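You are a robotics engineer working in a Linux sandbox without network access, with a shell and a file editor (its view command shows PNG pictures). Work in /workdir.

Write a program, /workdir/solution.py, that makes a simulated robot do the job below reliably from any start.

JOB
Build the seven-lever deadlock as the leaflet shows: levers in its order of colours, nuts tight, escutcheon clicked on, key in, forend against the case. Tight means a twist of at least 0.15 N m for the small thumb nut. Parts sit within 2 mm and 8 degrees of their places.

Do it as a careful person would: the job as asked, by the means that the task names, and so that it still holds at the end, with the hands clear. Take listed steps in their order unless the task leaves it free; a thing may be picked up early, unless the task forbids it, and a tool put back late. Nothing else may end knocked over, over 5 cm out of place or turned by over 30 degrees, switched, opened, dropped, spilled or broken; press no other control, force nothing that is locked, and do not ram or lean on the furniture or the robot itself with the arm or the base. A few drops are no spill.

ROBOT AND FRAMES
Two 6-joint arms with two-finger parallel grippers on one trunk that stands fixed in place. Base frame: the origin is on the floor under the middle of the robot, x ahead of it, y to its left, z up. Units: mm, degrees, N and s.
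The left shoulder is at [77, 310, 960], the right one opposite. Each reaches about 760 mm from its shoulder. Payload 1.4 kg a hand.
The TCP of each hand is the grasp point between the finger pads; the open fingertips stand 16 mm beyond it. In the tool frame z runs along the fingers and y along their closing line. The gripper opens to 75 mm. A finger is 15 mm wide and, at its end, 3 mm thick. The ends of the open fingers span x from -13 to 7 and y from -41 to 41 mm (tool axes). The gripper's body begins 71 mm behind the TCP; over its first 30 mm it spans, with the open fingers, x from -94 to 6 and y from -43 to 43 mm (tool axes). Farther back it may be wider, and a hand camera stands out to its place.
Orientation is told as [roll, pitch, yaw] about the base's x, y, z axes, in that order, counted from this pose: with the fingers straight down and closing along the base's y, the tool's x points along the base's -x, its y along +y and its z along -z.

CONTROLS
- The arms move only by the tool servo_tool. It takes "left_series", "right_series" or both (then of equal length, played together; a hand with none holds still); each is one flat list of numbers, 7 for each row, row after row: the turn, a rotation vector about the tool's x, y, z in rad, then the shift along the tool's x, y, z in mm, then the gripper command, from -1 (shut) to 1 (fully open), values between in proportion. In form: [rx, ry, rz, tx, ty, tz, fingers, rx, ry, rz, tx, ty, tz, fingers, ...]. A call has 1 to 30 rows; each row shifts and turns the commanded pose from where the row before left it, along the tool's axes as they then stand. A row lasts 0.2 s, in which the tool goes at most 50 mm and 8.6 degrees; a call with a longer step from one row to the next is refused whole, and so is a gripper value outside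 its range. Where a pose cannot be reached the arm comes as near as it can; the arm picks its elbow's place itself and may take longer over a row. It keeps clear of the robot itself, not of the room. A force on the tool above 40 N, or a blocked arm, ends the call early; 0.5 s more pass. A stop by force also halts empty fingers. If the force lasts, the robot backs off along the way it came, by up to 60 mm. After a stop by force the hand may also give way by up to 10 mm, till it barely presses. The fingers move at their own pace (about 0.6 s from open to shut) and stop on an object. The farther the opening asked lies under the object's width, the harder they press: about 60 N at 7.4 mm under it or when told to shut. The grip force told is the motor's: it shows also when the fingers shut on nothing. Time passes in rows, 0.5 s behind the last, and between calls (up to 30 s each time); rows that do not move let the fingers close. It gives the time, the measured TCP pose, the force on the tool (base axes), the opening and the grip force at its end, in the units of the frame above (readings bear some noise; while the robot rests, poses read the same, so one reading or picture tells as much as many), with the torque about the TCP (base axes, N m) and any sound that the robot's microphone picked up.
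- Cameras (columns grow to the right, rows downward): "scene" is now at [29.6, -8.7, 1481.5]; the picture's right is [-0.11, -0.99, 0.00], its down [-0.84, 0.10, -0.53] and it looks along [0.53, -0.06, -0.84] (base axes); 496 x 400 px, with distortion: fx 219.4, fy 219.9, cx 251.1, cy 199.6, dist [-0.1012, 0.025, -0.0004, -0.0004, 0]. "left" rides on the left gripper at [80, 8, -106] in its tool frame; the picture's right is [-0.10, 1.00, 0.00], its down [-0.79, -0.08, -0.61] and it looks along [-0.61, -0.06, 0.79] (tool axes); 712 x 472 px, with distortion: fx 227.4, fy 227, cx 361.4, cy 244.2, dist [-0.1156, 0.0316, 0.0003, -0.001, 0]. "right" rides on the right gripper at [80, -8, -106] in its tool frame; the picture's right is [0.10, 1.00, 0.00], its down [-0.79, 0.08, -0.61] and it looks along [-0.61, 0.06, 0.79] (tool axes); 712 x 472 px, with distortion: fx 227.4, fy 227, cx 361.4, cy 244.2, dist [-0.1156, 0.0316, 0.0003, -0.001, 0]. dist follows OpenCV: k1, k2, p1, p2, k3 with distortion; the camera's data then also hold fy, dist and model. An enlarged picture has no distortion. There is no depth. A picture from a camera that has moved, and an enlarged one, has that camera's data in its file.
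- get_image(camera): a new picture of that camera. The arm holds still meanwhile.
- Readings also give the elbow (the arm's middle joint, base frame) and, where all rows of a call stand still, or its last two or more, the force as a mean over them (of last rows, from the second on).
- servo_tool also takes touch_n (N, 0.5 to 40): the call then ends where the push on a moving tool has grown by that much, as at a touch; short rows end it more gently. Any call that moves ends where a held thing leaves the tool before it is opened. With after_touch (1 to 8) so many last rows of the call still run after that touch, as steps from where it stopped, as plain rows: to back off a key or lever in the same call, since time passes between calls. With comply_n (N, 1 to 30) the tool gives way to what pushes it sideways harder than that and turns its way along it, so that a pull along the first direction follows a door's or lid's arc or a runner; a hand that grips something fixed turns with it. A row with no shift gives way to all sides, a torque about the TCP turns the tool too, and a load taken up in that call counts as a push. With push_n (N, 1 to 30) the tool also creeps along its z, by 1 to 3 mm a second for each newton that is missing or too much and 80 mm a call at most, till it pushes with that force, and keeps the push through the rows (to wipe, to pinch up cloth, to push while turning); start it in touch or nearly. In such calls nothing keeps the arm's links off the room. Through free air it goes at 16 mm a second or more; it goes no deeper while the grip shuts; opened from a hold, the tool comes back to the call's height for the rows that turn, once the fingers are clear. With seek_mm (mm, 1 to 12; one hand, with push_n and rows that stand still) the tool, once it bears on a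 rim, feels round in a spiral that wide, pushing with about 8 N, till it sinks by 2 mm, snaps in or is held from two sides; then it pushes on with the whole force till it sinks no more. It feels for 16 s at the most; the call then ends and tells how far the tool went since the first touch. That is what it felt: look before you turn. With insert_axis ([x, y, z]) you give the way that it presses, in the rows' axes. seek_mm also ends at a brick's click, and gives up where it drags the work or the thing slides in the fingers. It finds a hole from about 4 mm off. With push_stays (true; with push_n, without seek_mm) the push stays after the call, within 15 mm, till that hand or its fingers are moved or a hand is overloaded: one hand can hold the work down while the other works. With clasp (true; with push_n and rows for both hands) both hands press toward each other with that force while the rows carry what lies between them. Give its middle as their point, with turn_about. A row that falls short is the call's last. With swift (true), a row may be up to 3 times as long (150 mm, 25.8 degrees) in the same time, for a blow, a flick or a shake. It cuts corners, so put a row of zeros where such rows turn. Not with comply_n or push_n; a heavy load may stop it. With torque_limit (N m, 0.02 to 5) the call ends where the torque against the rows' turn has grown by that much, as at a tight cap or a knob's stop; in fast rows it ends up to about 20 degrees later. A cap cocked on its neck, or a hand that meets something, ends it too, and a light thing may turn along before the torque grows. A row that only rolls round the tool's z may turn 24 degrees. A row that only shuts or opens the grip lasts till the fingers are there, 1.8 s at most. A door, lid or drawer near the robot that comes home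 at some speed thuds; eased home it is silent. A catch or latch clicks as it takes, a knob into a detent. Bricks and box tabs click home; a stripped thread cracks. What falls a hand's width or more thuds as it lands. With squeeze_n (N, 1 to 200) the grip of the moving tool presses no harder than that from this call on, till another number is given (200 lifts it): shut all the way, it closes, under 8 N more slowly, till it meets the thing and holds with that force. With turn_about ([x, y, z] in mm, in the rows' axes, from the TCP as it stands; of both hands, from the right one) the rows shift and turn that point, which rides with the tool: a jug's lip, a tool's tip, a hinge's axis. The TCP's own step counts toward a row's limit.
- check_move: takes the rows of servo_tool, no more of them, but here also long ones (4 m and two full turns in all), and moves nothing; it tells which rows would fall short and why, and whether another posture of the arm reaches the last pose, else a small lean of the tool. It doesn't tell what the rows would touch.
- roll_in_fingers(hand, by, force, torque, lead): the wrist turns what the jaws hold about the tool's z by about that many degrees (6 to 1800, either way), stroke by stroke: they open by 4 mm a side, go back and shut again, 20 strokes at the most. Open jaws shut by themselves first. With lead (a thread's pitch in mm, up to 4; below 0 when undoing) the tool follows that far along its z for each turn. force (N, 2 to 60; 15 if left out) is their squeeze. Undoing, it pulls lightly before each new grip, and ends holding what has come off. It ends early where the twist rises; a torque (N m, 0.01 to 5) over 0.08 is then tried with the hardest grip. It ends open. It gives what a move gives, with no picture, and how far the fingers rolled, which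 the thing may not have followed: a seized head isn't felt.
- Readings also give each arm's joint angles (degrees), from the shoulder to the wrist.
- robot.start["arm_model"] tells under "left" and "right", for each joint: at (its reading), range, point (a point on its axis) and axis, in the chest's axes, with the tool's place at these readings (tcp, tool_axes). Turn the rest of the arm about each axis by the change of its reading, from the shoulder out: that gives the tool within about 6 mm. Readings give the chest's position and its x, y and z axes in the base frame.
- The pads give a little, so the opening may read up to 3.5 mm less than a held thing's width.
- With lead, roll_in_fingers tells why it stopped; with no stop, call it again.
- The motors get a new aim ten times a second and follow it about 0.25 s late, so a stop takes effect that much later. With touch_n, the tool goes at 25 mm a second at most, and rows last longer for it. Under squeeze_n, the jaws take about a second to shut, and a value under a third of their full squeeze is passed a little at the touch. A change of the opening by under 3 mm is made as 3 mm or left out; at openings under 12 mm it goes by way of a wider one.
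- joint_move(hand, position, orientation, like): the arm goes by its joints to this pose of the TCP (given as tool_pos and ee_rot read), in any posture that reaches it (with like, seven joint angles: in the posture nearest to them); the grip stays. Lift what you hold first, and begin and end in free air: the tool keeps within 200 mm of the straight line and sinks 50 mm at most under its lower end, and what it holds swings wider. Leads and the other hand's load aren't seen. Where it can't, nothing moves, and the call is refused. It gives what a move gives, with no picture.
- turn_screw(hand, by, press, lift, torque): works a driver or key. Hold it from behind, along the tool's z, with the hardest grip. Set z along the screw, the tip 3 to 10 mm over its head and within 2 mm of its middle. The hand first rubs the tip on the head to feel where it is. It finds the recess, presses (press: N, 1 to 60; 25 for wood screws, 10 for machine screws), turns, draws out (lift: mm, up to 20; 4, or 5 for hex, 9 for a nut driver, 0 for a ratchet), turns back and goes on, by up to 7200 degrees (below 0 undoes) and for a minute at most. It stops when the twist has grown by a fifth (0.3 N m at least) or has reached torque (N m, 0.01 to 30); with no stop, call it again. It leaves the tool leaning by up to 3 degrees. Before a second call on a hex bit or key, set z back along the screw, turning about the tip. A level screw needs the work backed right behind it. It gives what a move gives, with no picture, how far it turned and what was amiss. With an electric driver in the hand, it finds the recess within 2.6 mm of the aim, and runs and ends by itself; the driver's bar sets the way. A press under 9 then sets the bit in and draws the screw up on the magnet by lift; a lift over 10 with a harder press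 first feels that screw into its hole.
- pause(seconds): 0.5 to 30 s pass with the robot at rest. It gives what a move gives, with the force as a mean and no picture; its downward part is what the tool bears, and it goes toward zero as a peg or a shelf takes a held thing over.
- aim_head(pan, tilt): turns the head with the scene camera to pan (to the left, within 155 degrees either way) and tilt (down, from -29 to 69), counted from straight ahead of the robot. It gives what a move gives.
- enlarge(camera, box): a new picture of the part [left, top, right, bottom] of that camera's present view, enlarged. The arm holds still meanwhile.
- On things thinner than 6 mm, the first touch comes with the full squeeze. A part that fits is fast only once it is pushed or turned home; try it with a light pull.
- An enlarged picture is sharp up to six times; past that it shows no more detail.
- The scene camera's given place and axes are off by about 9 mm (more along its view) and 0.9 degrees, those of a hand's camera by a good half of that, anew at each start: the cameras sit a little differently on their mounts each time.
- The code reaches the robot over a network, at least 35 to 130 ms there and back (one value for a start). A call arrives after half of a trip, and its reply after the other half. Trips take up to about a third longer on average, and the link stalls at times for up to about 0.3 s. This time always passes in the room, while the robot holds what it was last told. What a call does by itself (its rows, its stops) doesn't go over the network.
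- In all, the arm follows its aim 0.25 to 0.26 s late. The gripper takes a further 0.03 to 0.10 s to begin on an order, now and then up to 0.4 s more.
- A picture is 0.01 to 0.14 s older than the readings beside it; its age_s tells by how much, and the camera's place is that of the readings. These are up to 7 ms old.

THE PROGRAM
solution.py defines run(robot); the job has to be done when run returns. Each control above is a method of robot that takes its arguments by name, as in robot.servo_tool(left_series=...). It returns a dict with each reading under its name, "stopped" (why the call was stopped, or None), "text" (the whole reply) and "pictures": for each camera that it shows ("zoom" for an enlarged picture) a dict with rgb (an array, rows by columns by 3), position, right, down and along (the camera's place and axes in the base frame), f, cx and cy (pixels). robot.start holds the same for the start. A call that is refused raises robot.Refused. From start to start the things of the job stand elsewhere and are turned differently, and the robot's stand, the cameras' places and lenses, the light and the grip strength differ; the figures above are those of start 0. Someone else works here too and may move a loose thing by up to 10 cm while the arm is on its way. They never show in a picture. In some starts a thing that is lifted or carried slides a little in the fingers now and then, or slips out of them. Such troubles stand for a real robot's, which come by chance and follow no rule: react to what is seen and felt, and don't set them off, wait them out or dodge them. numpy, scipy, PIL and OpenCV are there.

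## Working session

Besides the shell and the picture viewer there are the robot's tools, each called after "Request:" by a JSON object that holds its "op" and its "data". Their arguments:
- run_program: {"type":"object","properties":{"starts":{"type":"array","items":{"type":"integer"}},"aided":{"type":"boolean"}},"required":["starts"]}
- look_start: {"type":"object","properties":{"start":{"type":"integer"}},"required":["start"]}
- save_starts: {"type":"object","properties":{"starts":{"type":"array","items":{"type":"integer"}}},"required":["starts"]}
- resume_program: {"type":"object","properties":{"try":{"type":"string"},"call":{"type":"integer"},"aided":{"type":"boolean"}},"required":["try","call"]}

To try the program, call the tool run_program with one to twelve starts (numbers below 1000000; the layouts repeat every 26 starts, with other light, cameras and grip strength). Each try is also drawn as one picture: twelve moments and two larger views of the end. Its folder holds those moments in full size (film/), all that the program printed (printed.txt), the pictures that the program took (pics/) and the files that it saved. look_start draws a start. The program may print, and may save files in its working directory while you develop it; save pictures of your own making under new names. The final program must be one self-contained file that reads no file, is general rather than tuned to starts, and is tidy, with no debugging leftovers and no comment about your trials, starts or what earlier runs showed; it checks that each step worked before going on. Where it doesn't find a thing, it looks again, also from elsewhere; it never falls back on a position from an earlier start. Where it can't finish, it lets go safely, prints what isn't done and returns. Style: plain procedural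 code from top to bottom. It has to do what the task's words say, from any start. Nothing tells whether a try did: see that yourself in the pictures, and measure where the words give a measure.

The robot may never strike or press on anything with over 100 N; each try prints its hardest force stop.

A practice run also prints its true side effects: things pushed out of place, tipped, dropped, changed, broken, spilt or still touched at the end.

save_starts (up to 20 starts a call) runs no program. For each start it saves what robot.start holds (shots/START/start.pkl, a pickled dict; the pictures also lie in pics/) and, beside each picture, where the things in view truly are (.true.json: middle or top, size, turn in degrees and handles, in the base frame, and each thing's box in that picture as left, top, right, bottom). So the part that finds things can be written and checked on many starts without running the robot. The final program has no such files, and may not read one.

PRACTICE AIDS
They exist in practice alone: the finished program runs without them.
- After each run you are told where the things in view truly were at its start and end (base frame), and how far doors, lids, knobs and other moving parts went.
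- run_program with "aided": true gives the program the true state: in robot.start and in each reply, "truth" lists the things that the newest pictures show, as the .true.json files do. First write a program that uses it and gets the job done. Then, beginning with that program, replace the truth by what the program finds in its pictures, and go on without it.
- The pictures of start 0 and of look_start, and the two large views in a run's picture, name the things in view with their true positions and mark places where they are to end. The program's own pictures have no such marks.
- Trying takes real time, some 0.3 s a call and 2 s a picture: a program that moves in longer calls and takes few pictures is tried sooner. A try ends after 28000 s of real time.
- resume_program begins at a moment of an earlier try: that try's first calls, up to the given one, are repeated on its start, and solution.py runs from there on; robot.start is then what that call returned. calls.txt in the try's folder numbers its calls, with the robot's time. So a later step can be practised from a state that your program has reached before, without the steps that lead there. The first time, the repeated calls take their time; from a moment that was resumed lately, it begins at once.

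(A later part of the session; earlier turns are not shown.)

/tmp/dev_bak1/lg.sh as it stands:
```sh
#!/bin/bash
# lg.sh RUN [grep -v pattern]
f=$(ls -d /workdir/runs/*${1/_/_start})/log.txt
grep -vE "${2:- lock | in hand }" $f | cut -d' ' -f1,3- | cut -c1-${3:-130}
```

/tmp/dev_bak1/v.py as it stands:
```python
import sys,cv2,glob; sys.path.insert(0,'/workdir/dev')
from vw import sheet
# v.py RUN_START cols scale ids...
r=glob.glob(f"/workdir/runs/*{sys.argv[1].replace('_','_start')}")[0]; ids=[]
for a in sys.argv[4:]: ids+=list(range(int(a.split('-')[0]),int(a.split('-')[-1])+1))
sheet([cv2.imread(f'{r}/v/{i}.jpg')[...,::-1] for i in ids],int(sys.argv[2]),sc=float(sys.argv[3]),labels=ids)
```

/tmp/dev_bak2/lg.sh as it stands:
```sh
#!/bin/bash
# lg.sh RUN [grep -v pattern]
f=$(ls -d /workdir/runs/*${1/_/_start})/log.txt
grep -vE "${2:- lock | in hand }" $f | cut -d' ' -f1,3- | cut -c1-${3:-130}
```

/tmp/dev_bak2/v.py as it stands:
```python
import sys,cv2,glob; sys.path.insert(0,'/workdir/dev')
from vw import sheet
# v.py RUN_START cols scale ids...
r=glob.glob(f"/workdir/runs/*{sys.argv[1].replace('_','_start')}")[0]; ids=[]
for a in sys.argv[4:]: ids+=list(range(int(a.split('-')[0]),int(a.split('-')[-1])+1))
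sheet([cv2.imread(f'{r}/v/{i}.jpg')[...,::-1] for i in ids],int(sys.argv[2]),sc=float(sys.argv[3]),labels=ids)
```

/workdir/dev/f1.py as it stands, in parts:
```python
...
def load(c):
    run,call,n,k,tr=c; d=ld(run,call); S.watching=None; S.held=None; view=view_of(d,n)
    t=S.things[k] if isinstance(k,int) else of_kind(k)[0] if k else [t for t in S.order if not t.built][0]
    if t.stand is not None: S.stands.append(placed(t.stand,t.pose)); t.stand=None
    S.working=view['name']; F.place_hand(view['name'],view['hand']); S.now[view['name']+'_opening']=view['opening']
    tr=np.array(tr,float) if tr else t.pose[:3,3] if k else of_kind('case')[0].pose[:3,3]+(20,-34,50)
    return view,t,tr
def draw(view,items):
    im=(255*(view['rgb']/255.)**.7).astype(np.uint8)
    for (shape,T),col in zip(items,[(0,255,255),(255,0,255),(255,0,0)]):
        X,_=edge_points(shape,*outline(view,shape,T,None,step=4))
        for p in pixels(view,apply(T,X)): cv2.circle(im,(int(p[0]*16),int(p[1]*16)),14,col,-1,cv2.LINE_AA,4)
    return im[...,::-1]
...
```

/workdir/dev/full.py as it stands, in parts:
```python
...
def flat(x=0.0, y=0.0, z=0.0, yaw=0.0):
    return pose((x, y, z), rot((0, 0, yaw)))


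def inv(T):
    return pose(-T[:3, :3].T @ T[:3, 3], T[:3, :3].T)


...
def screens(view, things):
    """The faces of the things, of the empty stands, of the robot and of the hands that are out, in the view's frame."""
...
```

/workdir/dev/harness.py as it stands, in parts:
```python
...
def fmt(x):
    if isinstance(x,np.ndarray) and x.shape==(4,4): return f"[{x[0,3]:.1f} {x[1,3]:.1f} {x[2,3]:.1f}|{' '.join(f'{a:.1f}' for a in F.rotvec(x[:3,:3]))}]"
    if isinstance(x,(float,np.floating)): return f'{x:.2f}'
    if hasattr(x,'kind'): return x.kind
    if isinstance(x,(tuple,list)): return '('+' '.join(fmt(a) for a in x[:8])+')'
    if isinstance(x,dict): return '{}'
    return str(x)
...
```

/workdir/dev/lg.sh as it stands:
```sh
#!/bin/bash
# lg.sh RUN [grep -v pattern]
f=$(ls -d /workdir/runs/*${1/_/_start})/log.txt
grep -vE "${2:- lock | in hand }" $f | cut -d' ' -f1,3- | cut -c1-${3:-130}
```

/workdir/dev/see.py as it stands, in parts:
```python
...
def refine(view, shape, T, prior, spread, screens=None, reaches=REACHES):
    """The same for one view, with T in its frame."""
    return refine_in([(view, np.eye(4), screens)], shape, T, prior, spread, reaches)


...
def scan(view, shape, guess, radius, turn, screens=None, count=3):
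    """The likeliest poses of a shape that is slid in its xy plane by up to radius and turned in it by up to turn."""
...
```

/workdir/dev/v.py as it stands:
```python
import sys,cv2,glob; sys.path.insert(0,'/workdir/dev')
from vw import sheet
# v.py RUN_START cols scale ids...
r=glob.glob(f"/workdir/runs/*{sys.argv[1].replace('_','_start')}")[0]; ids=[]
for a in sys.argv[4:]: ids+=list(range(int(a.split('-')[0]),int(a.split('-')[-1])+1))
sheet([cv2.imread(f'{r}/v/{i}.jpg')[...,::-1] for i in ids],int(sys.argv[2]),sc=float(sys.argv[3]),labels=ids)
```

View /workdir/pics/m.png

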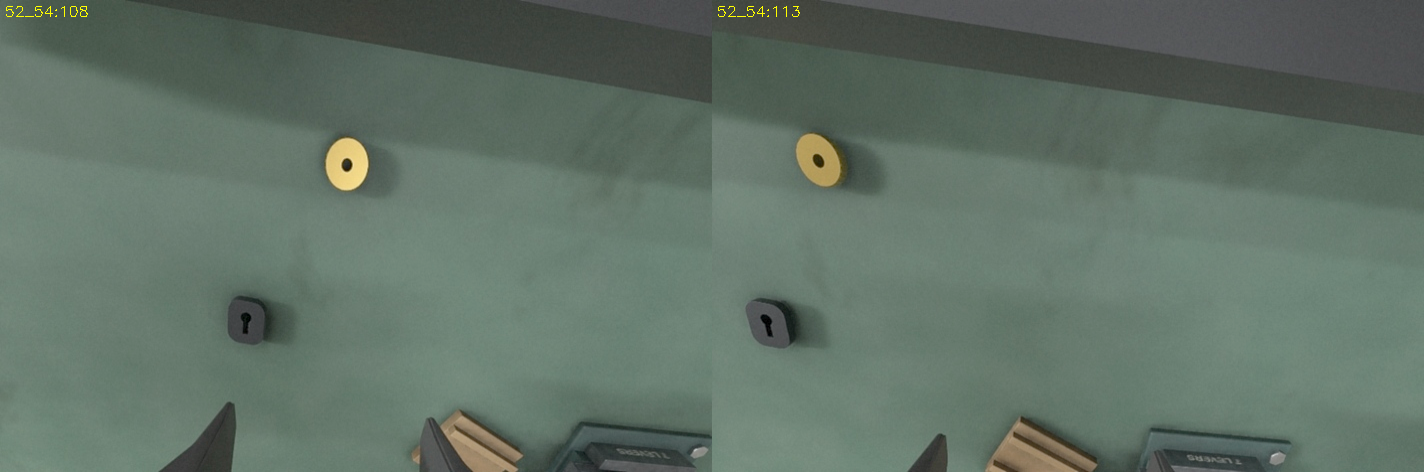

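```bash
cd /workdir/dev; ./lg.sh 52_62 'XXX' 170 | awk '/CHECKPOINT escut/{p=1} p' | head -48
```

```text
631 v154 CHECKPOINT escutcheon real 1370
631 v154 plan key right [-0.0 -4.8 68.3|-109.8 109.8 30.4] 2.87 0.00 21.70 None
633 v155 locate key (0.70 0.61) [0.1 -0.8 1.9|0.0 -0.4 -0.0]
635 v155 at grip [0.7 0.2 0.4|0.1 0.1 0.1]
636 v155 gripped 3.20 3.70
638 v155 watch left 50 (0.25 [520.0 272.4 880.0|103.5 104.5 -37.7])
640 v156 lock 0.55 [-0.3 -0.9 2.6|0.1 -0.3 0.4]
641 v157 lock 0.48 [3.1 -4.5 -0.2|-0.4 -0.2 -0.3]
641 v157 in hand key 0.59 [0.3 1.9 2.7|-0.1 -0.8 0.1]
643 v158 lock 0.54 [1.9 1.3 0.2|0.1 -0.1 -0.2]
644 v159 lock 0.48 [1.2 0.6 -0.1|-0.1 -0.2 -0.0]
644 v159 in hand key 0.58 [0.1 -0.2 0.2|0.2 -0.3 0.1]
644 v159 peck 0 0.77 [-1.1 -0.3 35.8|0.1 -0.2 0.5]
646 v160 lock 0.53 [0.2 -0.3 -0.6|0.0 -0.0 -0.2]
647 v161 lock 0.47 [0.4 0.1 -0.0|-0.0 -0.1 0.0]
647 v161 in hand key 0.58 [-0.0 0.1 0.1|0.2 0.0 -0.0]
647 v161 peck 1 -4.53 [-0.1 -0.5 30.5|0.3 -0.0 0.4]
648 v161 sink 0 30.47 21.84 0.08 (-1.40 -0.40 0.40)
649 v161 sink 0 21.84 12.43 0.26 (0.30 -0.30 -0.20)
650 v161 sink 0 12.43 5.44 1.46 (0.70 -0.10 0.00)
651 v161 sink 0 5.44 0.25 0.31 (-0.60 -0.10 1.40)
651 v161 before release 0 (0.25 0.31)
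652 v161 let go -13.42 0.20 12
656 v162 lock 0.50 [-0.2 -0.1 0.5|-0.0 -0.0 -0.1]
656 v162 seated key 0.44 0.44 [-0.4 0.6 0.5|0.7 -0.6 -0.2]
660 v163 lock 0.47 [2.9 1.1 3.5|-0.1 0.6 0.1]
660 v163 seated key 0.39 0.39 [-0.2 -0.2 0.7|1.1 0.2 -0.1]
663 v164 lock 0.49 [-0.6 -0.7 1.5|-0.1 0.5 0.2]
663 v164 seated key 0.44 0.44 [-0.3 -0.2 0.0|1.5 -0.5 0.3]
665 v165 bearings 0.50 [-1.9 -0.4 4.1|0.1 0.2 0.3]
665 v165 lying key ()
665 v165 lying key ()
681 v166 lying key ()
681 v166 lying key ()
683 v167 bearings 0.49 [-2.7 0.9 3.9|0.1 -0.4 0.4]
683 v167 bearings 0.81 [-0.7 1.0 2.4|-0.1 -0.1 0.5]
683 v167 lying key ()
683 v167 lying key ()
685 v168 bearings 0.54 [-0.2 -0.2 3.5|-0.5 -0.4 0.2]
685 v168 lying key ()
685 v168 lying key ((0.64 3.16 [572.7 211.9 762.8|66.9 -38.2 58.5]) (0.64 3.06 [601.6 164.9 762.5|66.6 -38.2 58.5]) (0.50 2.18 [620.9 -35.1 741.3|-53.4 -50.3 -28.8]))
688 v169 bearings 0.53 [-3.1 -2.8 0.0|-0.4 0.3 -0.6]
688 v169 confirm key [572.7 211.9 762.8|66.9 -38.2 58.5] ()
690 v170 bearings 0.85 [-2.3 0.6 1.3|-0.2 0.1 0.2]
690 v170 confirm key [601.6 164.9 762.5|66.6 -38.2 58.5] ()
693 v171 bearings 0.76 [-0.1 -1.1 1.5|-0.1 0.2 0.3]
693 v171 lying key ()
693 v171 lying key ()
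```

```bash
cd /workdir/dev; python3 v.py 52_62 3 0.8 162 163 164; grep -h "seated" ../runs/052*/log.txt | awk '{a[$5]=a[$5]" "$6} END{for(k in a) print k, a[k]}'
```

```text
guide  0.91 0.89 0.89 0.95 0.88 0.90 0.85 0.96 0.91 0.79 0.87 0.90
forend  0.92 0.85 0.85 0.80 0.80 0.70 0.81 0.83
key  0.52 0.65 0.58 0.58 0.47 0.44 0.39 0.44 0.69 0.49 0.54 0.55
nut  0.65 0.73 0.67 0.73 0.85 0.75 0.78 0.67 0.80 0.71 0.86 0.68 0.63 0.69 0.72 0.59 0.77 0.66 0.72 0.90 0.79
escutcheon  0.63 0.68 0.77 0.70 0.72 0.72 0.59 0.71 0.69 0.67 0.68 0.63 0.71 0.73 0.64 0.56 0.72 0.62 0.73 0.66
lever  0.71 0.75 0.72 0.74 0.67 0.81 0.75 0.76 0.81 0.79 0.86 0.70 0.86 0.81 0.69 0.75 0.77 0.76 0.76 0.72 0.70 0.74 0.80 0.73 0.86 0.62 0.84 0.84 0.72 0.79 0.76 0.80 0.64 0.84 0.79 0.74 0.82 0.79 0.84 0.73 0.86 0.82 0.79 0.80 0.69 0.84 0.62 0.82 0.84 0.70 0.74 0.84 0.81 0.75 0.86 0.74 0.78 0.82 0.68 0.60 0.35 0.74 0.71 0.71 0.68 0.77 0.65 0.79 0.74 0.73 0.81 0.69 0.82 0.71 0.87 0.79 0.70 0.78 0.68 0.81 0.67 0.85 0.73
cover  0.61 0.64 0.66 0.70 0.53 0.71 0.49 0.66 0.61 0.55 0.53
slide  0.85 0.71 0.82 0.86 0.81 0.81 0.88 0.77 0.84 0.69 0.79 0.79
```

View /workdir/pics/m.png

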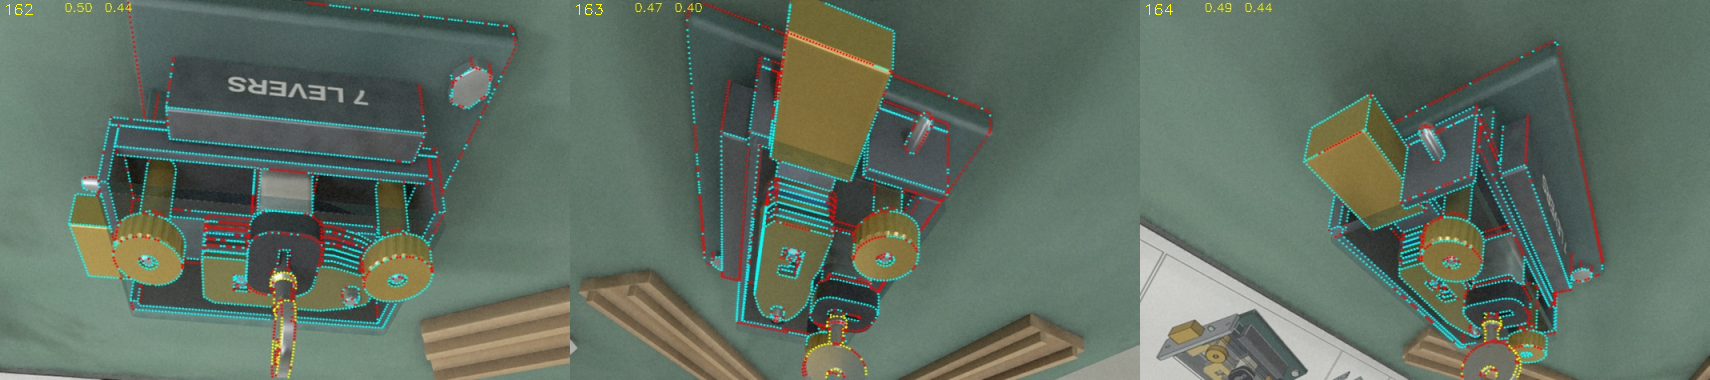

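```bash
cd /workdir/dev; ./lg.sh 52_63 ' lock |bearings|lying|confirm' 150 | awk '/CHECKPOINT key/{p=1} p' | head -90
```

```text
726 v166 CHECKPOINT key real 1813
726 v166 plan forend right [0.0 -19.6 40.0|127.3 -127.3 -0.0] 1.00 0.91 22 None
729 v167 locate forend (0.73 0.74) [-2.3 -2.6 -0.3|-0.4 -0.1 -0.3]
732 v167 at grip [-0.9 0.7 -0.3|-0.1 -0.2 -0.0]
733 v167 gripped 3.20 4
735 v167 ! servo_tool stopped in row 10 (right hand): the held thing left the tool; the commanded pose is now the measured one 
735 v167 SLIPPED forend [463.4 -267.8 778.1|0.2 0.0 -96.9]
744 v169 found again forend [471.6 -341.3 742.0|-78.9 -62.5 -78.9] False
744 v169 plan forend right [14.4 -23.8 8.3|83.1 -0.0 -159.7] 1.09 inf 58.50 [300.0 -167.0 742.0|-69.3 -69.3 -69.3]
747 v170 locate forend (0.78) [-3.4 0.1 -1.5|-0.4 -0.3 -0.3]
747 v170 plan forend right [14.4 -9.6 17.0|69.3 -69.3 -69.3] 4.00 inf 52 [300.0 -167.0 742.0|-69.3 -69.3 -69.3]
749 v171 locate forend (0.74) [-0.4 -0.4 -0.8|-0.6 0.1 0.5]
752 v171 at grip [-0.2 -0.9 0.4|0.1 -0.2 0.0]
753 v171 gripped 33.10 34
761 v171 set down forend [-0.7 0.0 1.4|-0.0 -0.2 0.1]
762 v171 let go 0.00 0.08 12
764 v171 plan forend left [12.8 -23.8 21.3|-0.0 -141.0 -0.0] 3.49 inf 58.50 [330.0 120.0 740.0|-0.0 -0.0 -105.0]
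767 v172 locate forend (0.66) [2.6 -0.9 2.1|-0.2 -0.8 0.0]
775 v172 at grip [-0.7 0.6 1.6|0.4 -0.5 0.1]
776 v172 gripped 40.00 40.50
777 v172 ! servo_tool stopped in row 6 (left hand): the held thing left the tool; the commanded pose is now the measured one 
777 v172 SLIPPED forend [297.2 -165.6 750.6|-68.9 -68.4 -69.6]
788 v174 found again forend [295.3 -158.8 742.0|-69.6 -69.1 -69.6] False
788 v174 plan forend left [12.8 -23.8 21.3|-0.0 -141.0 -0.0] 3.49 inf 58.50 [270.0 0.0 740.0|0.0 0.0 75.0]
790 v175 locate forend (0.66) [4.7 2.3 2.6|-0.2 -0.9 -0.0]
796 v175 at grip [-1.0 0.8 2.0|0.1 -0.6 -0.1]
797 v175 gripped 40.00 40.50
804 v175 set down forend [2.5 -1.8 1.0|0.2 1.0 0.0]
805 v175 let go -3.53 0.88 12
836 v181 found again forend [398.4 184.1 771.4|149.9 36.2 -66.2] True
836 v181 plan forend left [-14.6 -9.6 17.0|-69.3 69.3 -69.3] 14.04 inf 52 [334.4 106.4 742.0|80.2 61.5 -80.2]
838 v182 locate forend (0.48) [-4.9 -5.0 -3.4|2.4 -0.8 -1.2]
838 v182 plan forend left [-14.6 -9.6 17.0|-69.3 69.3 -69.3] 13.92 inf 52 [334.4 106.4 742.0|80.2 61.5 -80.2]
840 v183 locate forend (0.43) [-2.9 -6.9 -1.2|1.1 -4.5 0.4]
841 v184 locate forend (0.46) [-8.4 -6.6 -7.5|-0.7 -2.4 0.3]
841 v184 plan forend left [-14.6 -9.6 17.0|-69.3 69.3 -69.3] 13.52 inf 52 [334.4 106.4 742.0|80.2 61.5 -80.2]
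843 v185 locate forend (0.39) [7.1 -1.9 0.3|0.5 -5.8 0.3]
844 v186 locate forend (0.40) [-1.1 -4.4 7.2|-0.3 -3.7 0.1]
877 v195 found again forend [386.2 182.4 766.5|-26.9 106.5 12.5] True
877 v195 plan forend left [-15.1 -26.1 10.1|-28.8 60.3 -17.3] 11.65 inf 66.50 [334.4 106.4 742.0|80.2 61.5 -80.2]
879 v196 locate forend (0.43) [-7.6 -10.4 1.7|1.6 -1.7 1.2]
880 v197 locate forend (0.46) [-7.9 -26.4 1.8|2.9 -1.3 2.4]
880 v197 plan forend left [-15.2 -24.5 12.6|-26.6 77.8 -22.3] 11.90 inf 66.50 [334.4 106.4 742.0|80.2 61.5 -80.2]
882 v198 locate forend (0.47) [6.2 -10.1 -0.4|1.2 -2.6 1.0]
882 v198 plan forend left [-14.5 -23.8 8.1|0.0 53.0 0.0] 4.36 inf 52.50 [270.0 -43.0 742.0|69.3 69.3 -69.3]
884 v199 locate forend (0.31) [9.1 7.9 0.1|-0.0 1.4 0.2]
885 v200 locate forend (0.48) [-15.8 25.7 -7.3|0.0 6.2 0.3]
885 v200 plan forend left [-14.6 -10.4 17.0|69.3 69.3 69.3] 10.46 inf 52 [270.0 -137.0 742.0|-69.3 69.3 69.3]
887 v201 locate forend (0.17) [-6.1 -4.2 0.3|-0.5 -0.1 -0.2]
888 v202 locate forend (0.32) [23.1 11.2 -6.9|-2.2 -0.9 -0.7]
894 v205 found again forend [414.5 193.7 759.8|108.6 28.9 -114.3] True
894 v205 plan forend left [-13.7 -23.8 20.5|-166.3 0.0 -68.9] 4.66 inf 58.50 [270.0 -77.0 742.0|-69.3 69.3 69.3]
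896 v206 locate forend (0.42) [0.8 -0.2 2.7|-0.4 -0.2 0.4]
897 v207 locate forend (0.55) [9.7 0.6 9.2|-0.3 -3.1 0.2]
897 v207 plan forend left [-14.6 -9.6 17.0|-69.3 69.3 -69.3] 7.20 inf 52 [334.4 106.4 742.0|80.2 61.5 -80.2]
899 v208 locate forend (0.35) [-8.2 -8.1 1.1|2.3 -0.0 -1.6]
900 v209 locate forend (0.42) [-20.6 -6.1 -2.8|3.6 -1.5 -1.6]
939 v221 found again forend [453.3 116.6 753.3|12.6 -63.6 24.2] True
939 v221 nudge forend left [439.9 106.7 775.8|61.6 -169.1 -0.0] [ 17.5 -30.3   0. ]
941 v222 locate forend (0.39) [-2.3 -0.6 -2.0|-1.5 -1.9 -1.1]
942 v223 locate forend (0.52) [3.8 -2.5 -7.2|0.8 -2.6 1.4]
952 v225 found again forend [407.3 102.4 742.6|-73.2 -15.7 -137.4] True
952 v225 plan forend right [14.6 -10.4 17.0|-69.3 -69.3 69.3] 12.73 inf 52 [308.5 -135.3 742.0|46.7 -80.9 46.7]
955 v226 locate forend (0.25) [6.0 13.5 -2.2|-2.2 1.8 1.1]
956 v227 locate forend (0.46) [-16.5 14.7 0.9|-0.2 -1.0 1.2]
956 v227 plan forend right [14.6 -10.4 17.0|-69.3 -69.3 69.3] 12.57 inf 52 [308.5 -135.3 742.0|46.7 -80.9 46.7]
958 v228 locate forend (0.45) [-2.0 4.9 5.1|2.0 -3.7 0.0]
961 v228 at grip [-1.4 -2.2 -0.8|0.4 -0.1 0.1]
962 v228 gripped 0.00 34
964 v228 plan forend left [14.6 -9.6 17.0|69.3 -69.3 -69.3] 11.90 inf 52 [330.0 73.0 742.0|-69.3 -69.3 -69.3]
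967 v229 locate forend (0.28) [-3.2 -5.8 2.2|2.5 -2.7 0.0]
968 v230 locate forend (0.37) [-11.2 -24.0 -8.6|0.0 -0.4 0.1]
1002 v239 found again forend [454.5 112.9 751.4|73.5 19.0 -136.5] True
1002 v239 plan forend left [-14.7 32.7 18.9|-149.4 8.3 -79.4] 8.61 inf 38.50 [510.0 -47.0 742.0|-69.3 69.3 69.3]
1004 v240 locate forend (0.29) [-6.4 -3.7 0.2|-0.1 0.5 -0.2]
1005 v241 locate forend (0.49) [-6.3 0.3 -7.0|-0.5 9.0 0.3]
1005 v241 nudge forend left [440.4 109.1 774.8|61.6 -169.1 -0.0] [ 10.  -17.3   0. ]
1007 v242 locate forend (0.51) [7.8 -3.7 2.1|0.4 6.6 -0.5]
1043 v249 found again forend [381.8 178.4 763.7|-127.8 -30.3 -97.2] True
1043 v249 plan forend left [14.5 -23.8 8.1|80.3 -0.0 -161.1] 4.43 inf 66.50 [270.0 -43.0 742.0|69.3 -69.3 69.3]
1046 v250 locate forend (0.39) [4.9 1.1 0.4|0.5 0.3 -0.5]
1047 v251 locate forend (0.49) [13.4 1.7 10.1|-0.1 0.6 0.3]
1047 v251 plan forend left [14.6 -23.8 8.3|83.1 -0.0 -159.7] 4.20 inf 52.50 [274.4 -43.6 742.0|58.1 -75.7 58.1]
1049 v252 locate forend (0.41) [8.6 -0.1 -0.4|-0.8 -4.0 0.8]
1050 v253 locate forend (0.48) [2.5 1.1 9.9|-0.2 0.1 0.3]
1050 v253 plan forend left [14.6 -9.6 17.0|69.3 -69.3 -69.3] 9.04 inf 52 [330.0 73.0 742.0|-69.3 -69.3 -69.3]
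1052 v254 locate forend (0.20) [-9.1 -6.1 0.1|3.8 -0.4 -5.3]
1053 v255 locate forend (0.47) [-23.5 -5.5 -0.2|0.5 0.7 -0.9]
1053 v255 plan forend left [14.6 -9.6 17.0|69.3 -69.3 -69.3] 8.90 inf 52 [330.0 73.0 742.0|-69.3 -69.3 -69.3]
1055 v256 locate forend (0.28) [-1.3 -7.0 0.7|0.6 -0.1 0.2]
```

```bash
cd /workdir/dev; ./lg.sh 52_63 ' lock |bearings|\(\)' 175 | awk '$1>735 && /lying|confirm|found/' | uniq -f2 | head -40; python3 v.py 52_63 3 0.8 176 178 181
```

```text
742 v168 lying forend ((0.88 7.87 [466.8 -342.1 751.0|-78.6 -62.7 -78.8]) (0.88 7.79 [466.8 -342.1 750.8|-78.6 -62.7 -78.9]) (0.76 6.21 [474.5 -309.1 751.0|78.9 62.5 -78.7]))
744 v169 confirm forend [466.8 -342.1 751.0|-78.6 -62.7 -78.8] ((0.69 5.62 [471.6 -341.3 738.8|-79.0 -61.9 -78.6]) (0.68 5.60 [471.7 -341.5 738.5|-79.0 -62.2 -78.5]))
744 v169 found again forend [471.6 -341.3 742.0|-78.9 -62.5 -78.9] False
785 v173 lying forend ((0.86 7.92 [297.5 -161.2 742.4|-69.8 -68.8 -69.9]) (0.86 7.90 [297.5 -161.2 742.4|-69.8 -68.8 -69.9]) (0.85 7.81 [297.4 -161.2 742.9|-69.9 -68.7 -69.9])
788 v174 confirm forend [297.5 -161.2 742.4|-69.8 -68.8 -69.9] ((0.68 5.28 [295.3 -158.7 743.3|-70.2 -69.6 -69.2]) (0.68 5.27 [295.2 -158.6 743.4|-70.2 -69.4 -69.2]))
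788 v174 found again forend [295.3 -158.8 742.0|-69.6 -69.1 -69.6] False
811 v176 lying forend ((0.48 2.85 [358.3 -16.5 780.5|101.6 0.1 -147.2]) (0.46 2.51 [326.1 -18.0 793.7|-151.4 -2.0 -96.0]) (0.46 2.32 [326.0 -31.8 795.1|150.8 2.8 94.9]))
831 v179 lying forend ((0.59 4.22 [358.5 -26.7 774.0|2.9 -81.6 0.6]) (0.58 3.95 [358.5 -24.9 773.8|117.1 3.0 -135.6]) (0.51 3.18 [325.6 -27.7 777.5|-1.9 90.8 -0.8]))
833 v180 lying forend ((0.59 3.90 [364.8 168.6 778.8|-28.5 118.8 18.6]) (0.63 3.89 [360.2 -26.6 768.4|115.1 3.3 -137.5]) (0.58 3.79 [364.4 168.8 779.3|-143.0 -34.6 -80.9]))
836 v181 confirm forend [364.8 168.6 778.8|-28.5 118.8 18.6] ((0.55 2.42 [398.4 184.1 761.4|149.9 36.2 -66.2]) (0.46 1.71 [376.7 174.2 741.2|-15.0 54.2 24.2]))
836 v181 found again forend [398.4 184.1 771.4|149.9 36.2 -66.2] True
846 v187 lying forend ((0.59 3.58 [423.8 201.8 752.5|20.1 -96.2 23.0]) (0.53 3.23 [408.6 198.1 746.8|96.1 20.8 -122.6]))
850 v189 confirm forend [408.6 198.1 746.8|96.1 20.8 -122.6] ((0.47 2.61 [387.8 184.5 761.7|-117.5 -27.1 -107.8]) (0.46 2.55 [387.4 184.3 761.1|-20.7 93.8 20.8]))
866 v190 lying forend ((0.59 4.17 [358.7 -26.7 773.5|117.1 2.9 -135.6]) (0.57 3.91 [358.5 -27.4 773.9|-0.9 -81.6 1.8]) (0.51 3.23 [325.5 -27.7 777.7|-2.0 90.8 -0.9]))
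868 v191 lying forend ((0.60 4.00 [364.9 168.7 778.7|-28.5 118.8 18.6]) (0.59 3.91 [363.7 170.4 779.1|-143.4 -34.6 -81.1]) (0.60 3.87 [320.6 -22.8 786.3|15.2 67.0 25.0]))
875 v194 lying forend ((0.56 3.64 [422.7 204.2 754.6|111.2 24.8 -111.8]) (0.55 3.56 [422.7 204.1 754.9|19.3 -88.4 23.1]) (0.52 3.37 [392.5 188.5 755.3|-113.3 -30.2 -113.4]))
875 v194 lying forend ((0.56 3.64 [422.7 204.2 754.6|111.2 24.8 -111.8]) (0.55 3.56 [422.7 204.1 754.9|19.3 -88.4 23.1]) (0.58 3.38 [407.6 201.1 745.2|89.0 21.2 -128.6]))
877 v195 confirm forend [401.9 197.9 746.4|-15.6 75.6 19.2] ((0.61 3.69 [386.2 182.4 756.9|-26.9 106.5 12.5]) (0.57 3.32 [386.4 182.2 756.8|-134.2 -33.5 -96.0]))
877 v195 found again forend [386.2 182.4 766.5|-26.9 106.5 12.5] True
890 v203 lying forend ((0.58 3.73 [424.1 200.1 753.8|19.8 -88.3 22.1]) (0.57 3.73 [424.1 200.1 753.7|112.1 25.0 -111.6]) (0.52 3.35 [393.7 184.9 753.5|-21.5 87.2 20.4]))
892 v204 lying forend ((0.58 3.73 [424.1 200.1 753.8|19.8 -88.3 22.1]) (0.57 3.73 [424.1 200.1 753.7|112.1 25.0 -111.6]) (0.58 3.69 [410.7 193.3 748.7|105.6 23.6 -116.8]))
894 v205 confirm forend [410.7 193.3 748.7|105.6 23.6 -116.8] ((0.59 3.80 [414.5 193.7 760.2|108.6 28.9 -114.3]) (0.56 3.56 [419.9 183.4 760.2|109.2 27.0 -114.6]))
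894 v205 found again forend [414.5 193.7 759.8|108.6 28.9 -114.3] True
902 v210 lying forend ((0.52 2.93 [422.4 200.9 755.2|18.5 -88.1 22.2]) (0.47 2.86 [378.2 179.7 759.3|-22.7 87.2 18.7]) (0.50 2.85 [420.6 203.9 755.0|20.0 -85.4 21.5]))
902 v210 lying forend ((0.68 4.39 [399.5 189.1 746.0|-19.2 72.9 20.3]) (0.57 3.71 [378.6 179.1 751.5|-116.6 -29.3 -110.6]) (0.55 3.56 [377.3 181.8 753.5|-121.4 -29.7 -105.7]))
906 v212 confirm forend [399.5 189.1 746.0|-19.2 72.9 20.3] ((0.54 2.40 [413.3 191.6 743.0|85.5 18.7 -128.5]) (0.47 2.21 [409.4 198.9 742.7|84.2 19.6 -130.5]))
922 v213 lying forend ((0.60 4.29 [358.5 -26.7 774.1|2.7 -81.6 0.6]) (0.58 3.94 [358.5 -24.9 773.9|117.0 2.7 -135.6]) (0.51 3.26 [325.5 -27.7 777.7|-2.0 90.8 -1.0]))
924 v214 lying forend ((0.60 3.96 [364.9 168.7 778.7|-28.5 118.8 18.6]) (0.59 3.89 [363.8 170.3 779.0|-143.2 -34.6 -81.0]) (0.62 3.86 [360.3 -24.7 768.7|115.9 3.1 -136.8]))
929 v216 confirm forend [402.2 96.5 778.1|-28.0 114.7 -9.9] ((0.52 2.69 [405.0 110.2 743.3|-14.5 61.0 24.1]) (0.52 2.57 [407.7 105.3 743.1|-14.5 60.5 24.2]))
931 v217 lying forend ((0.56 3.70 [422.9 204.2 755.1|112.1 24.5 -110.6]) (0.55 3.58 [422.9 204.2 755.0|19.3 -88.6 23.1]) (0.52 3.33 [392.6 188.7 755.1|-23.3 87.6 19.2]))
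931 v217 lying forend ((0.56 3.70 [422.9 204.2 755.1|112.1 24.5 -110.6]) (0.55 3.58 [422.9 204.2 755.0|19.3 -88.6 23.1]) (0.60 3.50 [408.0 200.3 743.8|89.0 19.9 -127.5]))
935 v219 confirm forend [389.8 194.5 755.3|-110.7 -25.6 -113.4] ((0.51 3.20 [382.3 184.9 764.0|-23.5 95.5 18.4]) (0.49 2.98 [383.2 184.6 761.7|-119.5 -29.2 -107.5]))
937 v220 lying forend ((0.57 3.68 [433.7 101.3 758.8|-17.0 72.9 23.0]) (0.54 3.63 [426.7 97.8 761.4|-21.9 92.3 20.4]) (0.53 3.56 [426.9 98.0 760.8|-117.0 -28.3 -109.7]))
939 v221 confirm forend [433.7 101.3 758.8|-17.0 72.9 23.0] ((0.64 3.52 [453.3 116.6 743.5|12.6 -63.6 24.2]) (0.64 3.33 [427.8 100.5 757.1|-138.0 -32.9 -86.0]))
939 v221 found again forend [453.3 116.6 753.3|12.6 -63.6 24.2] True
949 v224 lying forend ((0.54 3.64 [427.3 102.0 764.0|-119.0 -29.0 -107.0]) (0.54 3.58 [427.4 101.9 763.7|-22.7 94.1 20.3]) (0.50 3.16 [421.8 112.6 763.9|-118.9 -28.7 -106.7]))
949 v224 lying forend ((0.57 3.93 [424.4 102.4 773.6|-124.2 -30.6 -102.8]) (0.55 3.74 [424.2 103.2 772.7|-125.9 -34.6 -107.5]) (0.54 3.64 [427.3 102.0 764.0|-119.0 -29.0 -107.
952 v225 confirm forend [424.4 102.4 773.6|-124.2 -30.6 -102.8] ((0.66 3.65 [407.3 102.4 740.6|-73.2 -15.7 -137.4]) (0.65 3.60 [413.2 93.7 741.8|-16.0 54.2 26.1]))
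952 v225 found again forend [407.3 102.4 742.6|-73.2 -15.7 -137.4] True
970 v231 lying forend ((0.55 3.65 [427.3 101.0 764.3|-23.0 93.8 19.4]) (0.53 3.57 [427.8 100.7 763.4|-117.9 -28.1 -106.9]) (0.52 3.43 [433.6 104.5 762.7|-95.9 -23.1 -124.3]))
```

View /workdir/pics/m.png

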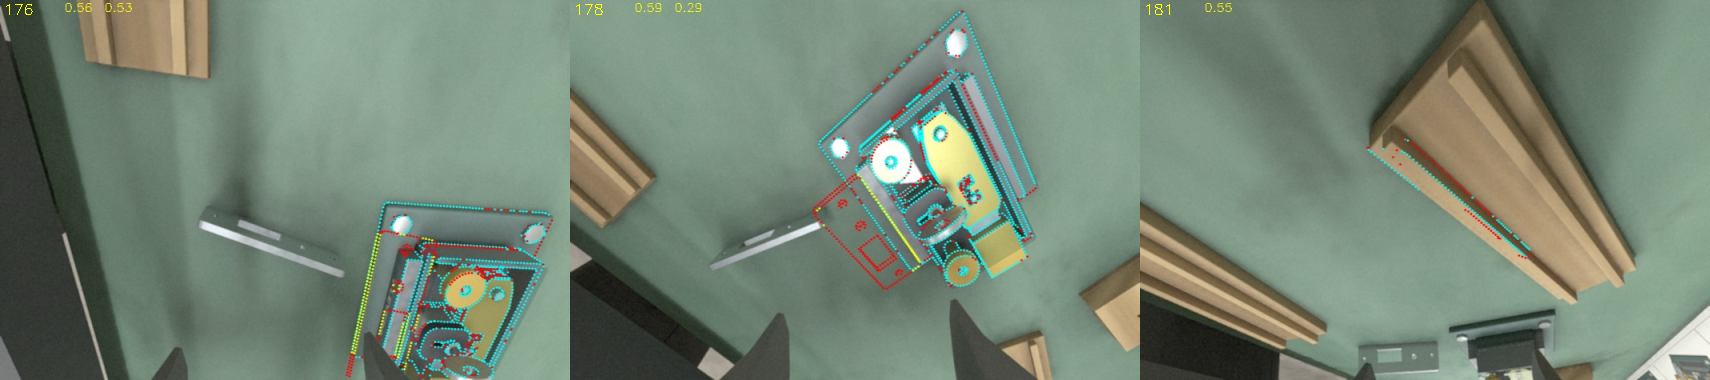

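```bash
cd /workdir/dev; cat > f7.py <<'E'
from f1 import *
from harness import fmt
F.note=lambda *a: None
ims=[]
for n in (176,177,178):
    view,t,tr=load(('52_63',726,n,'forend',(270,0,740))); C=inv(view['pose']); hide=screens(view,[])
    out=[]
    for z in (-5,0,5):
        for g in scan(view,t.shape,C@flat(270,0,740+z,75),14,6,hide,2):
            T,s=refine(view,t.shape,g,g,(1,1,5,5,5,6),hide); out.append((s,T))
    out.sort(key=lambda o:-o[0]); print(n,[(fmt(s),fmt(view['pose']@T)) for s,T in out[:3]])
    print([fmt(view['pose']@T) for T in scan(view,t.shape,C@flat(270,0,740),80,180,count=12)][:6])
    ims.append(cv2.resize(draw(view,[(t.shape,out[0][1])]),None,fx=.8,fy=.8))
cv2.imwrite('/workdir/pics/m.png',np.hstack(ims))
E
cd /tmp/w; python3 /workdir/dev/f7.py; sed -n 1,60p /workdir/dev/see.py; cat /workdir/dev/f5.py
```

```text
176 [('0.71', '[274.6 -5.1 740.1|-0.2 0.2 75.3]'), ('0.70', '[274.6 -5.1 740.2|-0.3 0.2 75.3]'), ('0.70', '[274.7 -4.8 741.5|-0.3 0.3 75.3]')]
['[335.0 -23.4 740.0|-0.0 0.0 -177.9]', '[335.0 -24.7 740.0|0.0 0.0 0.0]', '[335.0 -29.9 740.0|0.0 0.0 0.0]', '[335.0 -29.9 740.0|-0.0 0.0 -177.9]', '[335.0 -18.2 740.0|-0.0 0.0 -177.9]', '[335.0 -35.1 740.0|0.0 0.0 0.0]']
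177 [('0.75', '[273.9 -6.6 739.8|-0.6 1.0 75.6]'), ('0.74', '[274.0 -6.4 740.1|-0.7 1.0 75.8]'), ('0.74', '[274.0 -6.4 740.0|-0.7 1.0 75.8]')]
['[273.9 -5.8 740.0|-0.0 -0.0 75.1]', '[255.5 -1.9 740.0|0.0 -0.0 -103.3]', '[273.9 -5.8 740.0|0.0 -0.0 -103.3]', '[279.7 -7.8 740.0|-0.0 -0.0 75.1]', '[269.0 -4.8 740.0|-0.0 -0.0 75.1]', '[283.6 -8.7 740.0|-0.0 -0.0 75.1]']
178 [('0.63', '[274.9 -4.9 742.2|-0.2 0.3 75.3]'), ('0.63', '[271.8 -5.5 736.2|-0.0 0.1 75.2]'), ('0.63', '[275.8 -4.7 743.8|-0.2 0.3 75.3]')]
['[190.1 -61.1 740.0|-0.0 -0.0 -76.1]', '[196.3 -59.6 740.0|-0.0 -0.0 -76.1]', '[273.1 -6.3 740.0|0.0 -0.0 76.1]', '[276.3 -6.3 740.0|0.0 0.0 -106.5]', '[205.7 -58.0 740.0|-0.0 -0.0 -76.1]', '[193.2 -61.1 740.0|-0.0 0.0 106.5]']
import cv2
import numpy as np
from kin import *
from shape import *

# ---------------------------------------------------------------- fitting shapes to pictures
# A view is an enlarged picture with its pinhole data, its edge gradients and the camera's pose as read.
REACHES = (6, 4, 2.5, 1.5, 1)    # pixels within which edges are sought, round by round


def gradients(tone, sigma):
    """The colour gradients' products xx, xy and yy, in units of the picture's noise."""
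    g = cv2.GaussianBlur(tone, (0, 0), sigma)
    gx, gy = (cv2.Sobel(g, cv2.CV_32F, i, 1 - i, ksize=3, scale=sigma / 8) for i in (1, 0))
    tensor = np.stack([np.einsum("ijk,ijk->ij", a, b) for a, b in ((gx, gx), (gx, gy), (gy, gy))], 2)
    noise = np.sqrt(np.median(tensor[::3, ::3, 0] + tensor[::3, ::3, 2]))
    return tensor / np.float32(0.008 + 2 * noise) ** 2


def camera_pose(pic):
    u, _, vt = np.linalg.svd(np.stack([pic["right"], pic["down"], pic["along"]], 1))
    return pose(pic["position"], u @ vt)


def make_view(pic):
    tone = np.log(pic["rgb"].astype(np.float32) + 25.0)
    return {"rgb": pic["rgb"], "tone": tone, "fine": gradients(tone, 1.0), "coarse": gradients(tone, 1.8),
            "f": pic["f"], "c": np.array([pic["cx"], pic["cy"]]), "size": np.array(tone.shape[1::-1]), "pose": camera_pose(pic)}


def pixels(view, P):
    return P[..., :2] / np.maximum(P[..., 2:], 1e-3) * view["f"] + view["c"]


def hidden(P, quads, slack=0.3):
    """Which of the points (camera frame) lie behind one of the faces."""
    n = np.cross(quads[:, 2] - quads[:, 0], quads[:, 3] - quads[:, 1])
    d = np.einsum("ij,ij->i", n, quads[:, 0])
    uv = quads[..., :2] / np.maximum(quads[..., 2:], 1e-3)
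    at = P[:, :2] / P[:, 2:]
    keep = (d < 0) & (uv.max(1) > at.min(0)).all(1) & (uv.min(1) < at.max(0)).all(1)
    quads, n, d = quads[keep], n[keep], d[keep]
    walls = np.cross(quads, np.roll(quads, -1, 1))
    near = P * (1 - slack / np.linalg.norm(P, axis=1, keepdims=True))
    i, j = np.nonzero((P @ walls[:, 0].T <= 0) & (P @ walls[:, 2].T <= 0))
    hit = (np.einsum("ikj,ij->ik", walls[j][:, 1::2], P[i]) <= 0).all(1) & (np.einsum("ij,ij->i", near[i], n[j]) < d[j])
    out = np.zeros(len(P), bool)
    out[i[hit]] = True
    return out


def outline(view, shape, T, screens=None, step=4.0, margin=3.0):
    """Points along the shape's edges that show in the view: edge numbers and fractions along them."""
    ends, sides = apply(T, shape["ends"]), shape["sides"] @ T[:3, :3].T
    ray = ends.mean(1)
    facing = -np.einsum("ijk,ik->ij", sides, ray / np.linalg.norm(ray, axis=1, keepdims=True))
    sharp = np.einsum("ij,ij->i", sides[:, 0], sides[:, 1]) < shape.get("crease", 0.8)
    shown = (facing.max(1) > 0) & (sharp | (facing.min(1) <= 0)) & (ends[..., 2].min(1) > 15)
    length = np.linalg.norm(np.diff(pixels(view, ends), axis=1)[:, 0], axis=1) * shown
    total = np.cumsum(length)
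from f1 import *
F.note=lambda *a: print('   ',a[0],*[('%.2f'%x if np.isscalar(x) else (x[:3,3],rotvec(x[:3,:3]))) for x in a[1:]])
ims=[]
CS=[('36_2',190,42,'key',(459,-50,743)),('36_2',190,43,'key',(423,-60,743)),('36_2',190,75,'key',(423,-60,743))]+[('36_9',116,n,None,(412,134,759)) for n in (37,38,39,40,41,42)]+CASES
for c in CS:
    view,t,tr=load(c); t.sure=True; t0=time.time(); centre=tr+(20,-15,0)
    for u in S.things:
        if u.kind!='lever': u.shape=SHAPES[u.kind]
        if u.stand is not None: u.stand=STANDS[u.kind][1]
    take_bearings(view,t,tr)
    for tl in (TILTS[:1],TILTS):
        fits=lying_fits(view,t,centre,80,tl); print(c[:3],t.kind,f'{time.time()-t0:.0f}s',end=' ')
        good=[f for f in fits if np.linalg.norm(middle_of(t,f.pose)-tr)<12]; bad=[f for f in fits if np.linalg.norm(middle_of(t,f.pose)-tr)>=12]
        for nm,l in(('ok',good[:3]),('BAD',bad[:2])): print(nm,' | '.join('s%.2f w%.1f z%.0f t%.0f%s'%(f.score,f.worth,f.pose[2,3],tilt_of(f.pose),'P'*bool(f.perched)) for f in l),end='  ')
        print(flush=True)
        if fits and fits[0].score>least_score(t)+.1: break
    ims.append(cv2.resize(draw(view,[(t.shape,inv(view['pose'])@l[0].pose) for l in (good,bad) if l]),(374,248),interpolation=cv2.INTER_AREA))
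cv2.imwrite('/workdir/pics/m.png',np.vstack([np.hstack(ims[i:i+4]) for i in range(0,24,4)]))
```

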